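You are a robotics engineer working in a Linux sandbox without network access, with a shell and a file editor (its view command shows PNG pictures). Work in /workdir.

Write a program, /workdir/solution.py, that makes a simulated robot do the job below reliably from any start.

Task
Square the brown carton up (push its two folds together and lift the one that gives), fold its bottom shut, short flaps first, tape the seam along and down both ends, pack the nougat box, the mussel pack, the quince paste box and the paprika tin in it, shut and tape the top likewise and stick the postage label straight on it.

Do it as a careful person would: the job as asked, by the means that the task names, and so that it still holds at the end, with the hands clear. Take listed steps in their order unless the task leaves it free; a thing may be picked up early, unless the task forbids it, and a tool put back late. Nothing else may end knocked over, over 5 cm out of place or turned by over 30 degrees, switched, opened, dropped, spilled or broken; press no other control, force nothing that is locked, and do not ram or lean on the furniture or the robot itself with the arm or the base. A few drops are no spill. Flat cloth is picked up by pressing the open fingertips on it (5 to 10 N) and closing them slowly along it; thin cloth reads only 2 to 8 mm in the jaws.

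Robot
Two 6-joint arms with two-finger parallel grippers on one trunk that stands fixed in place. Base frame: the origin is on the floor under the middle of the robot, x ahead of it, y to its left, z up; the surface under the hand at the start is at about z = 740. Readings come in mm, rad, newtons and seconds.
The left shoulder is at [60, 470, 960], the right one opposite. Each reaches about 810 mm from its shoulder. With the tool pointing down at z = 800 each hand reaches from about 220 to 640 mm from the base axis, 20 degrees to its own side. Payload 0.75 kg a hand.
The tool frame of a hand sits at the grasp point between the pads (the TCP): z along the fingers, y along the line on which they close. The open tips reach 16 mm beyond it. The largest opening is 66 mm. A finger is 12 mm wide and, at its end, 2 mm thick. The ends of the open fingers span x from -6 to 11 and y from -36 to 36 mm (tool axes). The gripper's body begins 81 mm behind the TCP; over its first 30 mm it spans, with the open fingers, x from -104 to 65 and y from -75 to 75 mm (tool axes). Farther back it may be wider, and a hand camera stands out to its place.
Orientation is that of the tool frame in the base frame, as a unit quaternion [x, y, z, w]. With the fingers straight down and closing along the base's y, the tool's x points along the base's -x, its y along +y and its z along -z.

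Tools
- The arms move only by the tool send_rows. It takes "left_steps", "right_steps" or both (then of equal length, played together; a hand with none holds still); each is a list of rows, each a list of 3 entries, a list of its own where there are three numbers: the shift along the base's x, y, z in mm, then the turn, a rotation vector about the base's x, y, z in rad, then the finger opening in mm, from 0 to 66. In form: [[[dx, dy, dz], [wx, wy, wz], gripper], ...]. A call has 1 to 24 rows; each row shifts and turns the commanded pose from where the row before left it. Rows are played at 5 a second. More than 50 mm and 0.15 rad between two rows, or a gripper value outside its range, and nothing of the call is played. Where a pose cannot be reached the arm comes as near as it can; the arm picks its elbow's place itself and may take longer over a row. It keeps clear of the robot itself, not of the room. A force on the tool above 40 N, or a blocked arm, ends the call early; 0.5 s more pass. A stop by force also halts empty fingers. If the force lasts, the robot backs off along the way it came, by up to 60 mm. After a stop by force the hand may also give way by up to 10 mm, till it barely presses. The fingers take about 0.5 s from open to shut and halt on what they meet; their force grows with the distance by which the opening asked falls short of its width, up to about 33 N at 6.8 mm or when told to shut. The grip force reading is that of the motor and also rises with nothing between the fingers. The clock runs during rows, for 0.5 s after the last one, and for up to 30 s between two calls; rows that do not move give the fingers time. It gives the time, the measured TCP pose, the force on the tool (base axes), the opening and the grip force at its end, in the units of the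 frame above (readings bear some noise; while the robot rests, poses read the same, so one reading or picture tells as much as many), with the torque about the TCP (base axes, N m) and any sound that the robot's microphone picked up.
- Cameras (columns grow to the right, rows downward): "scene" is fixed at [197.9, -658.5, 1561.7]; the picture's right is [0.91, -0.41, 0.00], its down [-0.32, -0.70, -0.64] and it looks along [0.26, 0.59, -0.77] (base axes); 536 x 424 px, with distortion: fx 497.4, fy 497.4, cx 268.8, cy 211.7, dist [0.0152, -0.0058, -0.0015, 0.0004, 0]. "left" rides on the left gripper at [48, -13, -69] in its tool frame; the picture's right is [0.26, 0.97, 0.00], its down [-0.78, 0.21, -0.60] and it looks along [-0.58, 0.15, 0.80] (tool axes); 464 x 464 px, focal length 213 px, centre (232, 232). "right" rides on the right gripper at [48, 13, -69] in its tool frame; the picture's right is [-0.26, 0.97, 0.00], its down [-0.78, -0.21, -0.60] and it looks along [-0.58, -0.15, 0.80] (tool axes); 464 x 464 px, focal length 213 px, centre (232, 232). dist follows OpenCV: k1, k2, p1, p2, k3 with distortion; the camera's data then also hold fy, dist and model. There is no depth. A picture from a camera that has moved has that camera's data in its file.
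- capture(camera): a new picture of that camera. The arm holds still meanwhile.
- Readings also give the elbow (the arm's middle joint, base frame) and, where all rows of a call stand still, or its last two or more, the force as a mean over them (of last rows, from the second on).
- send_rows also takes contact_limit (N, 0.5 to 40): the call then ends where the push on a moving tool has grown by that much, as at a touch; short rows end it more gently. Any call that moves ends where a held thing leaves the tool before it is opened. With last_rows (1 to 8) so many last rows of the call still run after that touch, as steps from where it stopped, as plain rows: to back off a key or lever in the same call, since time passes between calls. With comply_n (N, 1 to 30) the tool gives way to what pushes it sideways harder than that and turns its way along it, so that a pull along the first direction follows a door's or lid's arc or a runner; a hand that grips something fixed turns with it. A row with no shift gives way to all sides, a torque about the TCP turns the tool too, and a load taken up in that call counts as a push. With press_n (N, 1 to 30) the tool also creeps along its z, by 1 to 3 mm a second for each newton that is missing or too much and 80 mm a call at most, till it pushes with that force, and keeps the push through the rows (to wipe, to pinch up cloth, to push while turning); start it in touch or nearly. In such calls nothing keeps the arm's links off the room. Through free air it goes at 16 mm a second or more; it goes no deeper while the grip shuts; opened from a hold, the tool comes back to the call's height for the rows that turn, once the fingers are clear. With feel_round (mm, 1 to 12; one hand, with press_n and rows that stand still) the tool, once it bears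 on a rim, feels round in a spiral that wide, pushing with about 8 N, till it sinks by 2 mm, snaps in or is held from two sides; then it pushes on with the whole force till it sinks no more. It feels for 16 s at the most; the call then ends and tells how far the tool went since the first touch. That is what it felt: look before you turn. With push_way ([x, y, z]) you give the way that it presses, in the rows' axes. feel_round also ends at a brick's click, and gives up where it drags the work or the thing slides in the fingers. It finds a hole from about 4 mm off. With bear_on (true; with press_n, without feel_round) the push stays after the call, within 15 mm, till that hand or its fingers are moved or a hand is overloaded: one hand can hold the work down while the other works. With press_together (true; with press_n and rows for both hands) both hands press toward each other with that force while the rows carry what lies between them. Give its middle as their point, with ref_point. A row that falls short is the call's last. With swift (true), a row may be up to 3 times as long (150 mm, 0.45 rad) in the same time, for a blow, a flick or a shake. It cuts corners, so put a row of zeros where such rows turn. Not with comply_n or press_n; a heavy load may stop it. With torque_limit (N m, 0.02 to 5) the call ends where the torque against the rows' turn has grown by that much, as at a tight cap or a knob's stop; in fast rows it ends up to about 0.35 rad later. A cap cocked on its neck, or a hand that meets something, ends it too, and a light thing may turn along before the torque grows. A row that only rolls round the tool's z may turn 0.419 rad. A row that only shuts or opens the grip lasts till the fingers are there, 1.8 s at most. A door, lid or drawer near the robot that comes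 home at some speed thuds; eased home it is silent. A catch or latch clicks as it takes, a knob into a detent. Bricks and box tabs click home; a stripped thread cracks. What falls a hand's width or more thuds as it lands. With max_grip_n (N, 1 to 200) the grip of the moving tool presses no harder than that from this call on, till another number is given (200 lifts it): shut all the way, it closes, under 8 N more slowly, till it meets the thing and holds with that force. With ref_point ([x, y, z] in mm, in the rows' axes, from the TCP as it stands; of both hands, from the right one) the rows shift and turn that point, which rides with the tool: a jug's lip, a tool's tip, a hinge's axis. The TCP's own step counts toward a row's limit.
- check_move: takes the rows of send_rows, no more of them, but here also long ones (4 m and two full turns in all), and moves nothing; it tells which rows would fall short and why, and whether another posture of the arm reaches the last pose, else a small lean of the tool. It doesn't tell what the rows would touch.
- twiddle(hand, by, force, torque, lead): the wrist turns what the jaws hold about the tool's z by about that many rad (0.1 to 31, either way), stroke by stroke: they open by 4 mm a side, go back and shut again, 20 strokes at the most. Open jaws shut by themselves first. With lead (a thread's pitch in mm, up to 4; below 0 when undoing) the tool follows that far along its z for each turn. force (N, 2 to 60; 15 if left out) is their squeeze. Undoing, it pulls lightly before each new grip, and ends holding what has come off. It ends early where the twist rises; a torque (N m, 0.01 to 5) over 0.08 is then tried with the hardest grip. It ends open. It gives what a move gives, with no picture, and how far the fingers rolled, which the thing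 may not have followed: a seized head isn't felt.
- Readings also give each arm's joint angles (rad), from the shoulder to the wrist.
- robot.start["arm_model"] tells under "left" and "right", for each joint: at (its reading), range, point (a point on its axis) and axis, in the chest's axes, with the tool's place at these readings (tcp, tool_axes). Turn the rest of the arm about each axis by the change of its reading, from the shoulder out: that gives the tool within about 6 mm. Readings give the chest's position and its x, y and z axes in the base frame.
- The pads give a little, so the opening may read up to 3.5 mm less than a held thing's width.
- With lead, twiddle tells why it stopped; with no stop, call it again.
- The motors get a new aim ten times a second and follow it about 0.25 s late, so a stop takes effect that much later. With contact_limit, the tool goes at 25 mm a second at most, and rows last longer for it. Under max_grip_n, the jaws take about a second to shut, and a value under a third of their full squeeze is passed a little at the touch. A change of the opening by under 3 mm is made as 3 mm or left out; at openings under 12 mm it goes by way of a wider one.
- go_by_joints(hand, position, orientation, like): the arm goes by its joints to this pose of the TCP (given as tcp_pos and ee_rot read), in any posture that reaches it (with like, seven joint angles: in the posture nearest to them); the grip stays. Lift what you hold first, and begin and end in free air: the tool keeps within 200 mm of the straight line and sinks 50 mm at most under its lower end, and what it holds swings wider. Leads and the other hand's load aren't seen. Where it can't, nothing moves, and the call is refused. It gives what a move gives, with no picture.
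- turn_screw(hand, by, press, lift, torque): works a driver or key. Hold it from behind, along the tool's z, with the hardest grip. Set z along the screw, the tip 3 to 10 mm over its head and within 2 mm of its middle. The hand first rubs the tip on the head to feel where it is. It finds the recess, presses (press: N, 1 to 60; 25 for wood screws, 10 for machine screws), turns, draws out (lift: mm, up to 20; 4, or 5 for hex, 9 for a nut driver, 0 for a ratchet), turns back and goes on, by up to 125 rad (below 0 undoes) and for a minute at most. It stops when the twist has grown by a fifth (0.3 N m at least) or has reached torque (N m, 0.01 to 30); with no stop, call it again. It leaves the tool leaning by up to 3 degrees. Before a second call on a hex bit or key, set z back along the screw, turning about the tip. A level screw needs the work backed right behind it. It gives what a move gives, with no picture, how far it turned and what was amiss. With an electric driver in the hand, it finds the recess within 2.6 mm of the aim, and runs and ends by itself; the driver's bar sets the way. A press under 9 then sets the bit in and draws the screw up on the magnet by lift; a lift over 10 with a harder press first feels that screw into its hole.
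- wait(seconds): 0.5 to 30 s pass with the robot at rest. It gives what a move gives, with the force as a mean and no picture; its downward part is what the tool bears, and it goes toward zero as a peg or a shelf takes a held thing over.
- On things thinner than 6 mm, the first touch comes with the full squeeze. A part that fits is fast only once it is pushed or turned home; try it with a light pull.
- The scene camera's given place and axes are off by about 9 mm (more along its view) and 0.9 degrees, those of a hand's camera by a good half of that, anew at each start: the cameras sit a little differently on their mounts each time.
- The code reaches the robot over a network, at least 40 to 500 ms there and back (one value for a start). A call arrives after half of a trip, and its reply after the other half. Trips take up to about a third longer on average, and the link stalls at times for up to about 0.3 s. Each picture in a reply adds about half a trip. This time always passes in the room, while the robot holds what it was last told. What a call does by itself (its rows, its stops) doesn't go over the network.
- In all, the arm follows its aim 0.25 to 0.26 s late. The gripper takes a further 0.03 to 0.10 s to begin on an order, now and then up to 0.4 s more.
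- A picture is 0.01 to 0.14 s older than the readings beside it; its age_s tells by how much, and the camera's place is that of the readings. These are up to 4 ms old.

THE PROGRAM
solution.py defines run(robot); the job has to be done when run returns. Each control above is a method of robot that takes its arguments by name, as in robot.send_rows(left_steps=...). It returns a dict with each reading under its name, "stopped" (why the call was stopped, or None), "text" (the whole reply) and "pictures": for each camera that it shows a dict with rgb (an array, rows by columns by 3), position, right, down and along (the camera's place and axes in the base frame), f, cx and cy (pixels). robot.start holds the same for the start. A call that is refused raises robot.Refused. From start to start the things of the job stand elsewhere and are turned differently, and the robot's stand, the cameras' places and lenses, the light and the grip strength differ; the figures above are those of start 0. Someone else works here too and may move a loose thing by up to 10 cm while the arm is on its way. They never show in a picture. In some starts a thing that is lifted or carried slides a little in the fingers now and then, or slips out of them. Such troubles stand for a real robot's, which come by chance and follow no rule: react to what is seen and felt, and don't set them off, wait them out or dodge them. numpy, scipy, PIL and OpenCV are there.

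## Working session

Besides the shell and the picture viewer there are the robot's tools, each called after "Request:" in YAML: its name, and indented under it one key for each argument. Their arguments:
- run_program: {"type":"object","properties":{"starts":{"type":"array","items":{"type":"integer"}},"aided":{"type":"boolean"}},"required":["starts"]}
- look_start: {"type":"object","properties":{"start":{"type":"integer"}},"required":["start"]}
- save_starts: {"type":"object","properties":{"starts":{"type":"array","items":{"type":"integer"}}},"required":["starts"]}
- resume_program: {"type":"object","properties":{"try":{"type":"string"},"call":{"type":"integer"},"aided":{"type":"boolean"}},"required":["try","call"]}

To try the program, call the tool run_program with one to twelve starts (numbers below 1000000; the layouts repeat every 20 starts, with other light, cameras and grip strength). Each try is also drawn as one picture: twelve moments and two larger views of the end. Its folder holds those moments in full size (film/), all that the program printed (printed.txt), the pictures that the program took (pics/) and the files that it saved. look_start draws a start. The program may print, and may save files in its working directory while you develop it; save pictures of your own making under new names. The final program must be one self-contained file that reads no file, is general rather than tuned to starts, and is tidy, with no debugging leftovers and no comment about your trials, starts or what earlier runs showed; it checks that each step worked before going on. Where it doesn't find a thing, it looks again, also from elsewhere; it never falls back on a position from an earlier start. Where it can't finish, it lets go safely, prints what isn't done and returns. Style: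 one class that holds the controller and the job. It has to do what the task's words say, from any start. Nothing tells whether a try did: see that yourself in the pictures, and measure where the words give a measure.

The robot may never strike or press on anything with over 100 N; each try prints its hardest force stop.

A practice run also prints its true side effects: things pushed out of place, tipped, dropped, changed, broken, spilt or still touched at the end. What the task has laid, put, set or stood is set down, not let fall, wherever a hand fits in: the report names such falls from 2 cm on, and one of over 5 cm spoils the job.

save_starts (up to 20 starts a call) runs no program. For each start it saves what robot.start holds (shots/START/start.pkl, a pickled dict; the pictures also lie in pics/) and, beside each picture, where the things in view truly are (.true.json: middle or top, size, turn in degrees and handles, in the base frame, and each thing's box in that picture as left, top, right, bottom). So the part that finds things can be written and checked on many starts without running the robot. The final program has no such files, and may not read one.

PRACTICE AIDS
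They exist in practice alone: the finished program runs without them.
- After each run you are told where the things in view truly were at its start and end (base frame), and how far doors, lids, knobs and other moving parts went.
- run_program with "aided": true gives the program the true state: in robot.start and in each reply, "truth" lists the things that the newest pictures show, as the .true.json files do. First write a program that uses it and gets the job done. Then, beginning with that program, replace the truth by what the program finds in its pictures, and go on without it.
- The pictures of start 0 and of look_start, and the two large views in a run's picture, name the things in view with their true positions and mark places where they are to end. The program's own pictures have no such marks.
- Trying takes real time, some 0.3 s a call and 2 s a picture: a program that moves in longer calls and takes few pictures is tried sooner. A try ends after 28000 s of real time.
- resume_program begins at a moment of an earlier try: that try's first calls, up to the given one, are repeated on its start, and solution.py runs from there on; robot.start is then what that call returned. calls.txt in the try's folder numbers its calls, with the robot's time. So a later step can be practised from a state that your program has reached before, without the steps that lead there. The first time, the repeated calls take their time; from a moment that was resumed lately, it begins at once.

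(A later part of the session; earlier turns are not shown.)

View /workdir/v/a.png

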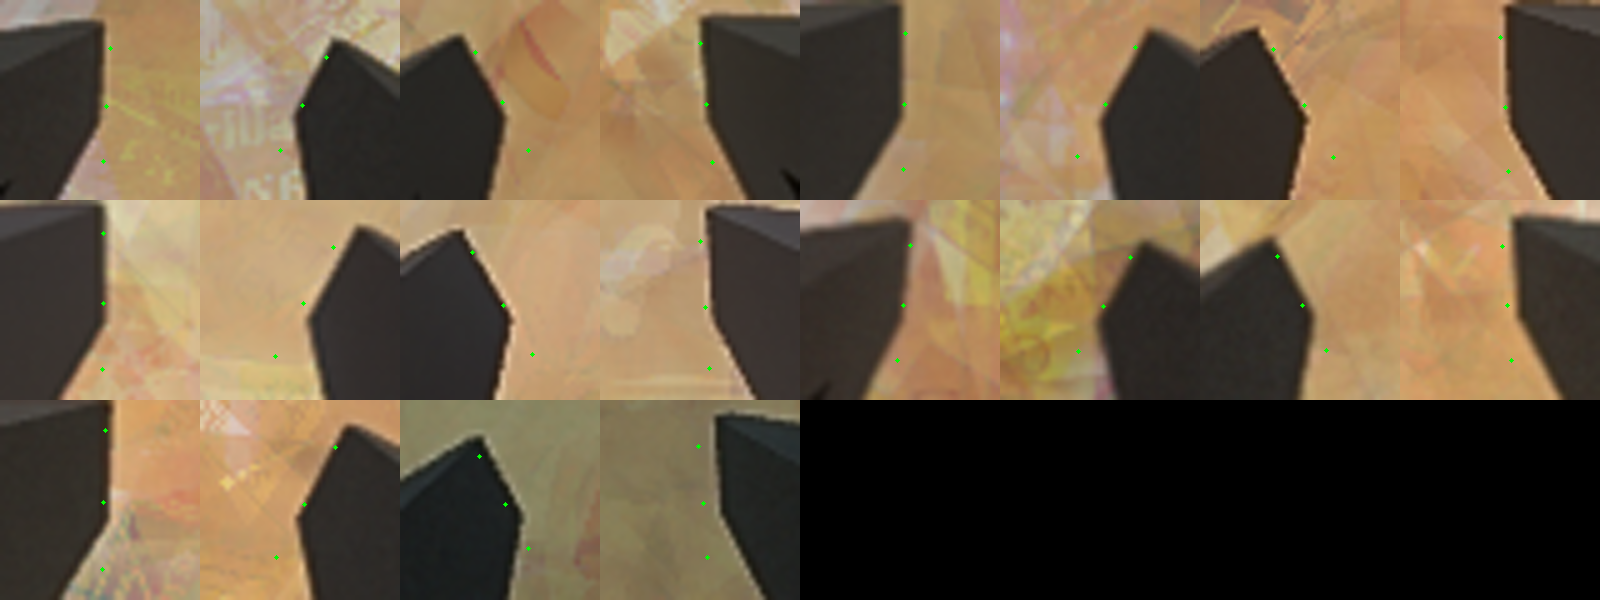

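Request:
run_program:
  starts: [1,2,3,4,7,8,9,11]
  aided: true

```text
start 1: the program ran to its end; ended at 130 s after 54 calls; force stops 0; side effects: none; picture: runs/081_start1/film.png
truly, at the start (base frame, mm): brown carton middle [490.0, -156.0, 742.0], turned -72.0 degrees; nougat box middle [343.0, 158.0, 759.0], turned -87.0 degrees; brown carton inside top [450.0, -168.0, 816.0], turned -72.0 degrees; mussel pack middle [428.0, 174.0, 762.0], turned -92.0 degrees; quince paste box middle [530.0, 51.0, 766.0], turned -93.0 degrees; paprika tin middle [410.0, 49.0, 781.0], turned -83.0 degrees; postage label middle [543.0, 176.0, 823.0], turned -89.0 degrees; parcel board middle [469.0, 125.0, 744.0], turned -89.0 degrees; label feeder middle [569.0, 176.0, 785.0], turned -89.0 degrees; brown carton left bottom flap middle [403.0, -149.0, 748.0], turned to 0.0 degrees (shut 90.0, open 0.0); brown carton front bottom flap middle [409.0, -181.0, 742.0], turned to 0.0 degrees (shut 90.0, open 0.0); brown carton left wall middle [480.0, -125.0, 748.0], turned to 2.0 degrees (shut 90.0, open 0.0); brown carton back bottom flap middle [452.0, -319.0, 751.0], turned to 0.0 degrees (shut 90.0, open 0.0); brown carton back wall middle [534.0, -294.0, 751.0], turned to 178.0 degrees (shut 90.0, open 0.0); brown carton left top flap middle [557.0, -100.0, 748.0], turned to 0.0 degrees (shut 90.0, open 0.0); brown carton front top flap middle [571.0, -130.0, 742.0], turned to 0.0 degrees (shut 90.0, open 0.0)
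truly, at the end (base frame, mm): nougat box middle [343.0, 158.0, 759.0], turned -87.0 degrees; brown carton inside top [450.0, -168.0, 816.0], turned -72.0 degrees; mussel pack middle [428.0, 174.0, 762.0], turned -92.0 degrees; quince paste box middle [530.0, 51.0, 766.0], turned -93.0 degrees; paprika tin middle [410.0, 49.0, 781.0], turned -83.0 degrees; postage label middle [543.0, 176.0, 823.0], turned -89.0 degrees; red tape gun middle [465.0, -544.0, 777.0], turned 8.0 degrees; tape gun board middle [468.0, -556.0, 744.0], turned -82.0 degrees; brown carton right bottom flap middle [466.0, -349.0, 744.0], turned to -0.0 degrees (shut 90.0, open 0.0); brown carton back bottom flap middle [452.0, -319.0, 751.0], turned to 0.0 degrees (shut 90.0, open 0.0)
truly, parts that move: brown carton left bottom flap turns from 90 (shut) to 0 (open) degrees: 0 at the start, 0 to 0 on the way, 0 at the end; brown carton front bottom flap turns from 90 (shut) to 0 (open) degrees: 0 at the start, 0 to 0 on the way, 0 at the end; brown carton left wall turns from 90 (shut) to 0 (open) degrees: 2 at the start, 2 to 2 on the way, 2 at the end; brown carton back bottom flap turns from 90 (shut) to 0 (open) degrees: 0 at the start, 0 to 0 on the way, 0 at the end; brown carton back wall turns from 90 (shut) to 0 (open) degrees: 178 at the start, 178 to 178 on the way, 178 at the end; brown carton left top flap turns from 90 (shut) to 0 (open) degrees: 0 at the start, 0 to 0 on the way, 0 at the end; brown carton front top flap turns from 90 (shut) to 0 (open) degrees: 0 at the start, 0 to 0 on the way, 0 at the end; brown carton back top flap turns from 90 (shut) to 0 (open) degrees: -0 at the start, -0 to -0 on the way, -0 at the end
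129.3

start 2: the program ran to its end; ended at 117 s after 54 calls; force stops 0; side effects: none; picture: runs/081_start2/film.png
truly, at the start (base frame, mm): brown carton middle [450.0, -105.0, 742.0], turned -74.0 degrees; nougat box middle [337.0, 97.0, 759.0], turned -7.0 degrees; brown carton inside top [410.0, -117.0, 816.0], turned -74.0 degrees; mussel pack middle [335.0, 184.0, 762.0], turned -12.0 degrees; quince paste box middle [474.0, 263.0, 766.0], turned -13.0 degrees; paprika tin middle [456.0, 145.0, 781.0], turned -3.0 degrees; postage label middle [353.0, 297.0, 823.0], turned -9.0 degrees; label feeder middle [357.0, 323.0, 785.0], turned -9.0 degrees; parcel board middle [391.0, 215.0, 744.0], turned -9.0 degrees; brown carton left bottom flap middle [363.0, -96.0, 748.0], turned to 0.0 degrees (shut 90.0, open 0.0); brown carton front bottom flap middle [369.0, -128.0, 742.0], turned to 0.0 degrees (shut 90.0, open 0.0); brown carton left wall middle [441.0, -74.0, 748.0], turned to 2.0 degrees (shut 90.0, open 0.0); brown carton left top flap middle [519.0, -51.0, 748.0], turned to 0.0 degrees (shut 90.0, open 0.0); brown carton back bottom flap middle [409.0, -268.0, 751.0], turned to 0.0 degrees (shut 90.0, open 0.0); brown carton front top flap middle [532.0, -81.0, 742.0], turned to 0.0 degrees (shut 90.0, open 0.0); brown carton back wall middle [490.0, -244.0, 751.0], turned to 178.0 degrees (shut 90.0, open 0.0)
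truly, at the end (base frame, mm): brown carton middle [450.0, -105.0, 742.0], turned -74.0 degrees; nougat box middle [337.0, 97.0, 759.0], turned -7.0 degrees; brown carton inside top [410.0, -117.0, 816.0], turned -74.0 degrees; mussel pack middle [335.0, 184.0, 762.0], turned -12.0 degrees; quince paste box middle [474.0, 263.0, 766.0], turned -13.0 degrees; paprika tin middle [456.0, 145.0, 781.0], turned -3.0 degrees; postage label middle [353.0, 297.0, 823.0], turned -9.0 degrees; red tape gun middle [425.0, -508.0, 777.0], turned -4.0 degrees; tape gun board middle [426.0, -520.0, 744.0], turned -94.0 degrees; label feeder middle [357.0, 323.0, 785.0], turned -9.0 degrees; brown carton back bottom flap middle [409.0, -268.0, 751.0], turned to 0.0 degrees (shut 90.0, open 0.0)
truly, parts that move: brown carton left bottom flap turns from 90 (shut) to 0 (open) degrees: 0 at the start, 0 to 0 on the way, 0 at the end; brown carton front bottom flap turns from 90 (shut) to 0 (open) degrees: 0 at the start, 0 to 0 on the way, 0 at the end; brown carton left wall turns from 90 (shut) to 0 (open) degrees: 2 at the start, 2 to 2 on the way, 2 at the end; brown carton left top flap turns from 90 (shut) to 0 (open) degrees: 0 at the start, 0 to 0 on the way, 0 at the end; brown carton back bottom flap turns from 90 (shut) to 0 (open) degrees: 0 at the start, 0 to 0 on the way, 0 at the end; brown carton front top flap turns from 90 (shut) to 0 (open) degrees: 0 at the start, 0 to 0 on the way, 0 at the end; brown carton back wall turns from 90 (shut) to 0 (open) degrees: 178 at the start, 178 to 178 on the way, 178 at the end; brown carton back top flap turns from 90 (shut) to 0 (open) degrees: 0 at the start, 0 to 0 on the way, 0 at the end
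116.6

start 3: the program ran to its end; ended at 117 s after 54 calls; force stops 0; side effects: none; picture: runs/081_start3/film.png
truly, at the start (base frame, mm): brown carton middle [474.0, -138.0, 742.0], turned -100.0 degrees; nougat box middle [382.0, 156.0, 759.0], turned -87.0 degrees; brown carton inside top [433.0, -130.0, 816.0], turned -100.0 degrees; mussel pack middle [467.0, 173.0, 762.0], turned -92.0 degrees; quince paste box middle [569.0, 50.0, 766.0], turned -93.0 degrees; paprika tin middle [449.0, 47.0, 781.0], turned -83.0 degrees; postage label middle [582.0, 175.0, 823.0], turned -89.0 degrees; brown carton back bottom flap middle [364.0, -265.0, 751.0], turned to 0.0 degrees (shut 90.0, open 0.0); brown carton front bottom flap middle [391.0, -123.0, 742.0], turned to 0.0 degrees (shut 90.0, open 0.0); brown carton back wall middle [448.0, -281.0, 751.0], turned to 178.0 degrees (shut 90.0, open 0.0); brown carton left bottom flap middle [400.0, -91.0, 748.0], turned to 0.0 degrees (shut 90.0, open 0.0); brown carton left wall middle [480.0, -106.0, 748.0], turned to 2.0 degrees (shut 90.0, open 0.0); brown carton back top flap middle [532.0, -296.0, 751.0], turned to 0.0 degrees (shut 90.0, open 0.0); parcel board middle [508.0, 123.0, 744.0], turned -89.0 degrees; brown carton front top flap middle [558.0, -154.0, 742.0], turned to 0.0 degrees (shut 90.0, open 0.0); brown carton left top flap middle [560.0, -121.0, 748.0], turned to 0.0 degrees (shut 90.0, open 0.0)
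truly, at the end (base frame, mm): nougat box middle [382.0, 156.0, 759.0], turned -87.0 degrees; brown carton inside top [433.0, -130.0, 816.0], turned -100.0 degrees; mussel pack middle [467.0, 173.0, 762.0], turned -92.0 degrees; quince paste box middle [569.0, 50.0, 766.0], turned -93.0 degrees; paprika tin middle [449.0, 47.0, 781.0], turned -83.0 degrees; postage label middle [582.0, 175.0, 823.0], turned -89.0 degrees; red tape gun middle [499.0, -537.0, 777.0], turned -4.0 degrees; tape gun board middle [500.0, -549.0, 744.0], turned -94.0 degrees; brown carton right bottom flap middle [362.0, -298.0, 744.0], turned to -0.0 degrees (shut 90.0, open 0.0); brown carton right wall middle [442.0, -313.0, 744.0], turned to 2.0 degrees (shut 90.0, open 0.0); brown carton back bottom flap middle [364.0, -265.0, 751.0], turned to 0.0 degrees (shut 90.0, open 0.0); brown carton back wall middle [448.0, -281.0, 751.0], turned to 178.0 degrees (shut 90.0, open 0.0)
truly, parts that move: brown carton back bottom flap turns from 90 (shut) to 0 (open) degrees: 0 at the start, 0 to 0 on the way, 0 at the end; brown carton front bottom flap turns from 90 (shut) to 0 (open) degrees: 0 at the start, 0 to 0 on the way, 0 at the end; brown carton back wall turns from 90 (shut) to 0 (open) degrees: 178 at the start, 178 to 178 on the way, 178 at the end; brown carton left bottom flap turns from 90 (shut) to 0 (open) degrees: 0 at the start, 0 to 0 on the way, 0 at the end; brown carton left wall turns from 90 (shut) to 0 (open) degrees: 2 at the start, 2 to 2 on the way, 2 at the end; brown carton back top flap turns from 90 (shut) to 0 (open) degrees: 0 at the start, 0 to 0 on the way, 0 at the end; brown carton front top flap turns from 90 (shut) to 0 (open) degrees: 0 at the start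, 0 to 0 on the way, 0 at the end; brown carton left top flap turns from 90 (shut) to 0 (open) degrees: 0 at the start, 0 to 0 on the way, 0 at the end
117.2

start 4: the program ran to its end; ended at 129 s after 54 calls; force stops 0; side effects: none; picture: runs/081_start4/film.png
truly, at the start (base frame, mm): brown carton middle [343.0, -103.0, 742.0], turned -78.0 degrees; nougat box middle [286.0, 214.0, 759.0], turned -87.0 degrees; brown carton inside top [302.0, -112.0, 816.0], turned -78.0 degrees; mussel pack middle [370.0, 230.0, 762.0], turned -92.0 degrees; quince paste box middle [472.0, 106.0, 766.0], turned -93.0 degrees; paprika tin middle [352.0, 105.0, 781.0], turned -83.0 degrees; postage label middle [485.0, 231.0, 823.0], turned -89.0 degrees; parcel board middle [411.0, 180.0, 744.0], turned -89.0 degrees; label feeder middle [511.0, 232.0, 785.0], turned -89.0 degrees; brown carton left bottom flap middle [257.0, -89.0, 748.0], turned to 0.0 degrees (shut 90.0, open 0.0); brown carton front bottom flap middle [260.0, -121.0, 742.0], turned to 0.0 degrees (shut 90.0, open 0.0); brown carton left top flap middle [416.0, -54.0, 748.0], turned to 0.0 degrees (shut 90.0, open 0.0); brown carton left wall middle [336.0, -71.0, 748.0], turned to 2.0 degrees (shut 90.0, open 0.0); brown carton back bottom flap middle [291.0, -263.0, 751.0], turned to 0.0 degrees (shut 90.0, open 0.0); brown carton front top flap middle [426.0, -85.0, 742.0], turned to 0.0 degrees (shut 90.0, open 0.0); brown carton back wall middle [374.0, -245.0, 751.0], turned to 178.0 degrees (shut 90.0, open 0.0)
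truly, at the end (base frame, mm): nougat box middle [286.0, 214.0, 759.0], turned -87.0 degrees; brown carton inside top [302.0, -112.0, 816.0], turned -78.0 degrees; mussel pack middle [370.0, 230.0, 762.0], turned -92.0 degrees; quince paste box middle [472.0, 106.0, 766.0], turned -93.0 degrees; paprika tin middle [352.0, 105.0, 781.0], turned -83.0 degrees; postage label middle [485.0, 231.0, 823.0], turned -89.0 degrees; red tape gun middle [417.0, -479.0, 777.0], turned 1.0 degrees; tape gun board middle [419.0, -492.0, 744.0], turned -89.0 degrees; brown carton right bottom flap middle [302.0, -294.0, 744.0], turned to -0.0 degrees (shut 90.0, open 0.0); brown carton back bottom flap middle [291.0, -263.0, 751.0], turned to 0.0 degrees (shut 90.0, open 0.0); brown carton right wall middle [381.0, -277.0, 744.0], turned to 2.0 degrees (shut 90.0, open 0.0)
truly, parts that move: brown carton left bottom flap turns from 90 (shut) to 0 (open) degrees: 0 at the start, 0 to 0 on the way, 0 at the end; brown carton front bottom flap turns from 90 (shut) to 0 (open) degrees: 0 at the start, 0 to 0 on the way, 0 at the end; brown carton left top flap turns from 90 (shut) to 0 (open) degrees: 0 at the start, 0 to 0 on the way, 0 at the end; brown carton left wall turns from 90 (shut) to 0 (open) degrees: 2 at the start, 2 to 2 on the way, 2 at the end; brown carton back bottom flap turns from 90 (shut) to 0 (open) degrees: 0 at the start, 0 to 0 on the way, 0 at the end; brown carton front top flap turns from 90 (shut) to 0 (open) degrees: 0 at the start, 0 to 0 on the way, 0 at the end; brown carton back wall turns from 90 (shut) to 0 (open) degrees: 178 at the start, 178 to 178 on the way, 178 at the end; brown carton back top flap turns from 90 (shut) to 0 (open) degrees: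 0 at the start, 0 to 0 on the way, 0 at the end
128.2

start 7: the program ran to its end; ended at 123 s after 54 calls; force stops 0; side effects: none; picture: runs/081_start7/film.png
truly, at the start (base frame, mm): brown carton middle [395.0, -170.0, 742.0], turned -86.0 degrees; nougat box middle [430.0, 270.0, 759.0], turned -168.0 degrees; brown carton inside top [353.0, -173.0, 816.0], turned -86.0 degrees; mussel pack middle [460.0, 189.0, 762.0], turned -173.0 degrees; quince paste box middle [355.0, 68.0, 766.0], turned -174.0 degrees; paprika tin middle [334.0, 186.0, 781.0], turned -164.0 degrees; postage label middle [481.0, 76.0, 823.0], turned -170.0 degrees; brown carton left bottom flap middle [312.0, -143.0, 748.0], turned to 0.0 degrees (shut 90.0, open 0.0); brown carton front bottom flap middle [310.0, -176.0, 742.0], turned to 0.0 degrees (shut 90.0, open 0.0); brown carton left wall middle [393.0, -138.0, 748.0], turned to 2.0 degrees (shut 90.0, open 0.0); brown carton back bottom flap middle [320.0, -321.0, 751.0], turned to 0.0 degrees (shut 90.0, open 0.0); parcel board middle [418.0, 141.0, 744.0], turned -170.0 degrees; label feeder middle [485.0, 51.0, 785.0], turned -170.0 degrees; brown carton back wall middle [405.0, -315.0, 751.0], turned to 178.0 degrees (shut 90.0, open 0.0); brown carton left top flap middle [474.0, -132.0, 748.0], turned to 0.0 degrees (shut 90.0, open 0.0); brown carton front top flap middle [480.0, -164.0, 742.0], turned to 0.0 degrees (shut 90.0, open 0.0)
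truly, at the end (base frame, mm): nougat box middle [430.0, 270.0, 759.0], turned -168.0 degrees; brown carton inside top [353.0, -173.0, 816.0], turned -86.0 degrees; mussel pack middle [460.0, 189.0, 762.0], turned -173.0 degrees; quince paste box middle [355.0, 68.0, 766.0], turned -174.0 degrees; paprika tin middle [334.0, 186.0, 781.0], turned -164.0 degrees; postage label middle [481.0, 76.0, 823.0], turned -170.0 degrees; red tape gun middle [467.0, -552.0, 777.0], turned 1.0 degrees; tape gun board middle [468.0, -564.0, 744.0], turned -89.0 degrees; brown carton right bottom flap middle [327.0, -353.0, 744.0], turned to -0.0 degrees (shut 90.0, open 0.0); brown carton back bottom flap middle [320.0, -321.0, 751.0], turned to 0.0 degrees (shut 90.0, open 0.0); brown carton back wall middle [405.0, -315.0, 751.0], turned to 178.0 degrees (shut 90.0, open 0.0); brown carton back top flap middle [490.0, -309.0, 751.0], turned to 0.0 degrees (shut 90.0, open 0.0)
truly, parts that move: brown carton left bottom flap turns from 90 (shut) to 0 (open) degrees: 0 at the start, 0 to 0 on the way, 0 at the end; brown carton front bottom flap turns from 90 (shut) to 0 (open) degrees: 0 at the start, 0 to 0 on the way, 0 at the end; brown carton left wall turns from 90 (shut) to 0 (open) degrees: 2 at the start, 2 to 2 on the way, 2 at the end; brown carton back bottom flap turns from 90 (shut) to 0 (open) degrees: 0 at the start, 0 to 0 on the way, 0 at the end; brown carton back wall turns from 90 (shut) to 0 (open) degrees: 178 at the start, 178 to 178 on the way, 178 at the end; brown carton left top flap turns from 90 (shut) to 0 (open) degrees: 0 at the start, 0 to 0 on the way, 0 at the end; brown carton front top flap turns from 90 (shut) to 0 (open) degrees: 0 at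 the start, 0 to 0 on the way, 0 at the end; brown carton back top flap turns from 90 (shut) to 0 (open) degrees: 0 at the start, 0 to 0 on the way, 0 at the end
122.5

start 8: the program ran to its end; ended at 118 s after 54 calls; force stops 0; side effects: none; picture: runs/081_start8/film.png
truly, at the start (base frame, mm): brown carton middle [468.0, -123.0, 742.0], turned -113.0 degrees; nougat box middle [348.0, 215.0, 759.0], turned -91.0 degrees; brown carton inside top [429.0, -106.0, 816.0], turned -113.0 degrees; mussel pack middle [434.0, 226.0, 762.0], turned -96.0 degrees; quince paste box middle [528.0, 96.0, 766.0], turned -97.0 degrees; paprika tin middle [408.0, 102.0, 781.0], turned -87.0 degrees; postage label middle [549.0, 220.0, 823.0], turned -93.0 degrees; parcel board middle [471.0, 174.0, 744.0], turned -93.0 degrees; label feeder middle [575.0, 219.0, 785.0], turned -93.0 degrees; brown carton left bottom flap middle [406.0, -61.0, 748.0], turned to 0.0 degrees (shut 90.0, open 0.0); brown carton back bottom flap middle [334.0, -223.0, 751.0], turned to 0.0 degrees (shut 90.0, open 0.0); brown carton front bottom flap middle [390.0, -90.0, 742.0], turned to 0.0 degrees (shut 90.0, open 0.0); brown carton left wall middle [481.0, -92.0, 748.0], turned to 2.0 degrees (shut 90.0, open 0.0); brown carton back wall middle [412.0, -256.0, 751.0], turned to 178.0 degrees (shut 90.0, open 0.0); brown carton left top flap middle [556.0, -124.0, 748.0], turned to 0.0 degrees (shut 90.0, open 0.0); brown carton back top flap middle [490.0, -289.0, 751.0], turned to 0.0 degrees (shut 90.0, open 0.0)
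truly, at the end (base frame, mm): nougat box middle [348.0, 215.0, 759.0], turned -91.0 degrees; brown carton inside top [429.0, -106.0, 816.0], turned -113.0 degrees; mussel pack middle [434.0, 226.0, 762.0], turned -96.0 degrees; quince paste box middle [528.0, 96.0, 766.0], turned -97.0 degrees; paprika tin middle [408.0, 102.0, 781.0], turned -87.0 degrees; postage label middle [549.0, 220.0, 823.0], turned -93.0 degrees; red tape gun middle [452.0, -524.0, 777.0], turned 13.0 degrees; tape gun board middle [456.0, -536.0, 744.0], turned -77.0 degrees; brown carton right wall middle [399.0, -286.0, 744.0], turned to 2.0 degrees (shut 90.0, open 0.0); brown carton right bottom flap middle [325.0, -255.0, 744.0], turned to -0.0 degrees (shut 90.0, open 0.0); brown carton back wall middle [412.0, -256.0, 751.0], turned to 178.0 degrees (shut 90.0, open 0.0)
truly, parts that move: brown carton left bottom flap turns from 90 (shut) to 0 (open) degrees: 0 at the start, 0 to 0 on the way, 0 at the end; brown carton back bottom flap turns from 90 (shut) to 0 (open) degrees: 0 at the start, 0 to 0 on the way, 0 at the end; brown carton front bottom flap turns from 90 (shut) to 0 (open) degrees: 0 at the start, 0 to 0 on the way, 0 at the end; brown carton left wall turns from 90 (shut) to 0 (open) degrees: 2 at the start, 2 to 2 on the way, 2 at the end; brown carton back wall turns from 90 (shut) to 0 (open) degrees: 178 at the start, 178 to 178 on the way, 178 at the end; brown carton left top flap turns from 90 (shut) to 0 (open) degrees: 0 at the start, 0 to 0 on the way, 0 at the end; brown carton back top flap turns from 90 (shut) to 0 (open) degrees: 0 at the start, 0 to 0 on the way, 0 at the end; brown carton front top flap turns from 90 (shut) to 0 (open) degrees: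 0 at the start, 0 to 0 on the way, 0 at the end
117.8

start 9: the program ran to its end; ended at 118 s after 54 calls; force stops 0; side effects: none; picture: runs/081_start9/film.png
truly, at the start (base frame, mm): brown carton middle [369.0, -137.0, 742.0], turned -67.0 degrees; nougat box middle [425.0, 99.0, 759.0], turned -11.0 degrees; brown carton inside top [331.0, -154.0, 816.0], turned -67.0 degrees; mussel pack middle [430.0, 186.0, 762.0], turned -16.0 degrees; quince paste box middle [575.0, 254.0, 766.0], turned -17.0 degrees; paprika tin middle [547.0, 137.0, 781.0], turned -7.0 degrees; postage label middle [457.0, 297.0, 823.0], turned -13.0 degrees; label feeder middle [463.0, 323.0, 785.0], turned -13.0 degrees; parcel board middle [488.0, 213.0, 744.0], turned -13.0 degrees; brown carton left bottom flap middle [282.0, -139.0, 748.0], turned to 0.0 degrees (shut 90.0, open 0.0); brown carton front bottom flap middle [291.0, -171.0, 742.0], turned to 0.0 degrees (shut 90.0, open 0.0); brown carton left wall middle [357.0, -107.0, 748.0], turned to 2.0 degrees (shut 90.0, open 0.0); brown carton left top flap middle [431.0, -75.0, 748.0], turned to 0.0 degrees (shut 90.0, open 0.0); brown carton front top flap middle [448.0, -104.0, 742.0], turned to 0.0 degrees (shut 90.0, open 0.0); brown carton back bottom flap middle [348.0, -304.0, 751.0], turned to 0.0 degrees (shut 90.0, open 0.0); brown carton back wall middle [426.0, -271.0, 751.0], turned to 178.0 degrees (shut 90.0, open 0.0)
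truly, at the end (base frame, mm): nougat box middle [425.0, 99.0, 759.0], turned -11.0 degrees; brown carton inside top [331.0, -154.0, 816.0], turned -67.0 degrees; mussel pack middle [430.0, 186.0, 762.0], turned -16.0 degrees; quince paste box middle [575.0, 254.0, 766.0], turned -17.0 degrees; paprika tin middle [547.0, 137.0, 781.0], turned -7.0 degrees; postage label middle [457.0, 297.0, 823.0], turned -13.0 degrees; red tape gun middle [432.0, -508.0, 777.0], turned 1.0 degrees; tape gun board middle [434.0, -520.0, 744.0], turned -89.0 degrees; brown carton back bottom flap middle [348.0, -304.0, 751.0], turned to 0.0 degrees (shut 90.0, open 0.0); label feeder middle [463.0, 323.0, 785.0], turned -13.0 degrees; brown carton back wall middle [426.0, -271.0, 751.0], turned to 178.0 degrees (shut 90.0, open 0.0)
truly, parts that move: brown carton left bottom flap turns from 90 (shut) to 0 (open) degrees: 0 at the start, 0 to 0 on the way, 0 at the end; brown carton front bottom flap turns from 90 (shut) to 0 (open) degrees: 0 at the start, 0 to 0 on the way, 0 at the end; brown carton left wall turns from 90 (shut) to 0 (open) degrees: 2 at the start, 2 to 2 on the way, 2 at the end; brown carton left top flap turns from 90 (shut) to 0 (open) degrees: 0 at the start, 0 to 0 on the way, 0 at the end; brown carton front top flap turns from 90 (shut) to 0 (open) degrees: 0 at the start, 0 to 0 on the way, 0 at the end; brown carton back bottom flap turns from 90 (shut) to 0 (open) degrees: 0 at the start, 0 to 0 on the way, 0 at the end; brown carton back wall turns from 90 (shut) to 0 (open) degrees: 178 at the start, 178 to 178 on the way, 178 at the end; brown carton back top flap turns from 90 (shut) to 0 (open) degrees: 0 at the start, 0 to 0 on the way, 0 at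 the end
117.5

start 11: the program ran to its end; ended at 115 s after 54 calls; force stops 0; side effects: none; picture: runs/081_start11/film.png
truly, at the start (base frame, mm): nougat box middle [646.0, 78.0, 759.0], turned 92.0 degrees; brown carton inside top [459.0, -133.0, 816.0], turned -99.0 degrees; mussel pack middle [561.0, 62.0, 762.0], turned 87.0 degrees; quince paste box middle [460.0, 187.0, 766.0], turned 86.0 degrees; paprika tin middle [580.0, 188.0, 781.0], turned 96.0 degrees; postage label middle [446.0, 61.0, 823.0], turned 90.0 degrees; brown carton back bottom flap middle [393.0, -269.0, 751.0], turned to 0.0 degrees (shut 90.0, open 0.0); label feeder middle [420.0, 61.0, 785.0], turned 90.0 degrees; brown carton front bottom flap middle [416.0, -126.0, 742.0], turned to 0.0 degrees (shut 90.0, open 0.0); brown carton left bottom flap middle [425.0, -95.0, 748.0], turned to 0.0 degrees (shut 90.0, open 0.0); brown carton back wall middle [477.0, -283.0, 751.0], turned to 178.0 degrees (shut 90.0, open 0.0); brown carton left wall middle [506.0, -108.0, 748.0], turned to 2.0 degrees (shut 90.0, open 0.0); brown carton back top flap middle [561.0, -297.0, 751.0], turned to 0.0 degrees (shut 90.0, open 0.0); brown carton front top flap middle [584.0, -154.0, 742.0], turned to 0.0 degrees (shut 90.0, open 0.0); brown carton left top flap middle [586.0, -121.0, 748.0], turned to 0.0 degrees (shut 90.0, open 0.0); parcel board middle [521.0, 112.0, 744.0], turned 90.0 degrees
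truly, at the end (base frame, mm): nougat box middle [646.0, 78.0, 759.0], turned 92.0 degrees; brown carton inside top [459.0, -133.0, 816.0], turned -99.0 degrees; mussel pack middle [561.0, 62.0, 762.0], turned 87.0 degrees; quince paste box middle [460.0, 187.0, 766.0], turned 86.0 degrees; paprika tin middle [580.0, 188.0, 781.0], turned 96.0 degrees; postage label middle [446.0, 61.0, 823.0], turned 90.0 degrees; red tape gun middle [491.0, -471.0, 777.0], turned -4.0 degrees; tape gun board middle [491.0, -483.0, 744.0], turned -94.0 degrees; brown carton right bottom flap middle [392.0, -302.0, 744.0], turned to -0.0 degrees (shut 90.0, open 0.0); brown carton back bottom flap middle [393.0, -269.0, 751.0], turned to 0.0 degrees (shut 90.0, open 0.0); brown carton back wall middle [477.0, -283.0, 751.0], turned to 178.0 degrees (shut 90.0, open 0.0)
truly, parts that move: brown carton back bottom flap turns from 90 (shut) to 0 (open) degrees: 0 at the start, 0 to 0 on the way, 0 at the end; brown carton front bottom flap turns from 90 (shut) to 0 (open) degrees: 0 at the start, 0 to 0 on the way, 0 at the end; brown carton left bottom flap turns from 90 (shut) to 0 (open) degrees: 0 at the start, 0 to 0 on the way, 0 at the end; brown carton back wall turns from 90 (shut) to 0 (open) degrees: 178 at the start, 178 to 178 on the way, 178 at the end; brown carton left wall turns from 90 (shut) to 0 (open) degrees: 2 at the start, 2 to 2 on the way, 2 at the end; brown carton back top flap turns from 90 (shut) to 0 (open) degrees: 0 at the start, 0 to 0 on the way, 0 at the end; brown carton front top flap turns from 90 (shut) to 0 (open) degrees: 0 at the start, 0 to 0 on the way, 0 at the end; brown carton left top flap turns from 90 (shut) to 0 (open) degrees: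 0 at the start, 0 to 0 on the way, 0 at the end
114.9
```

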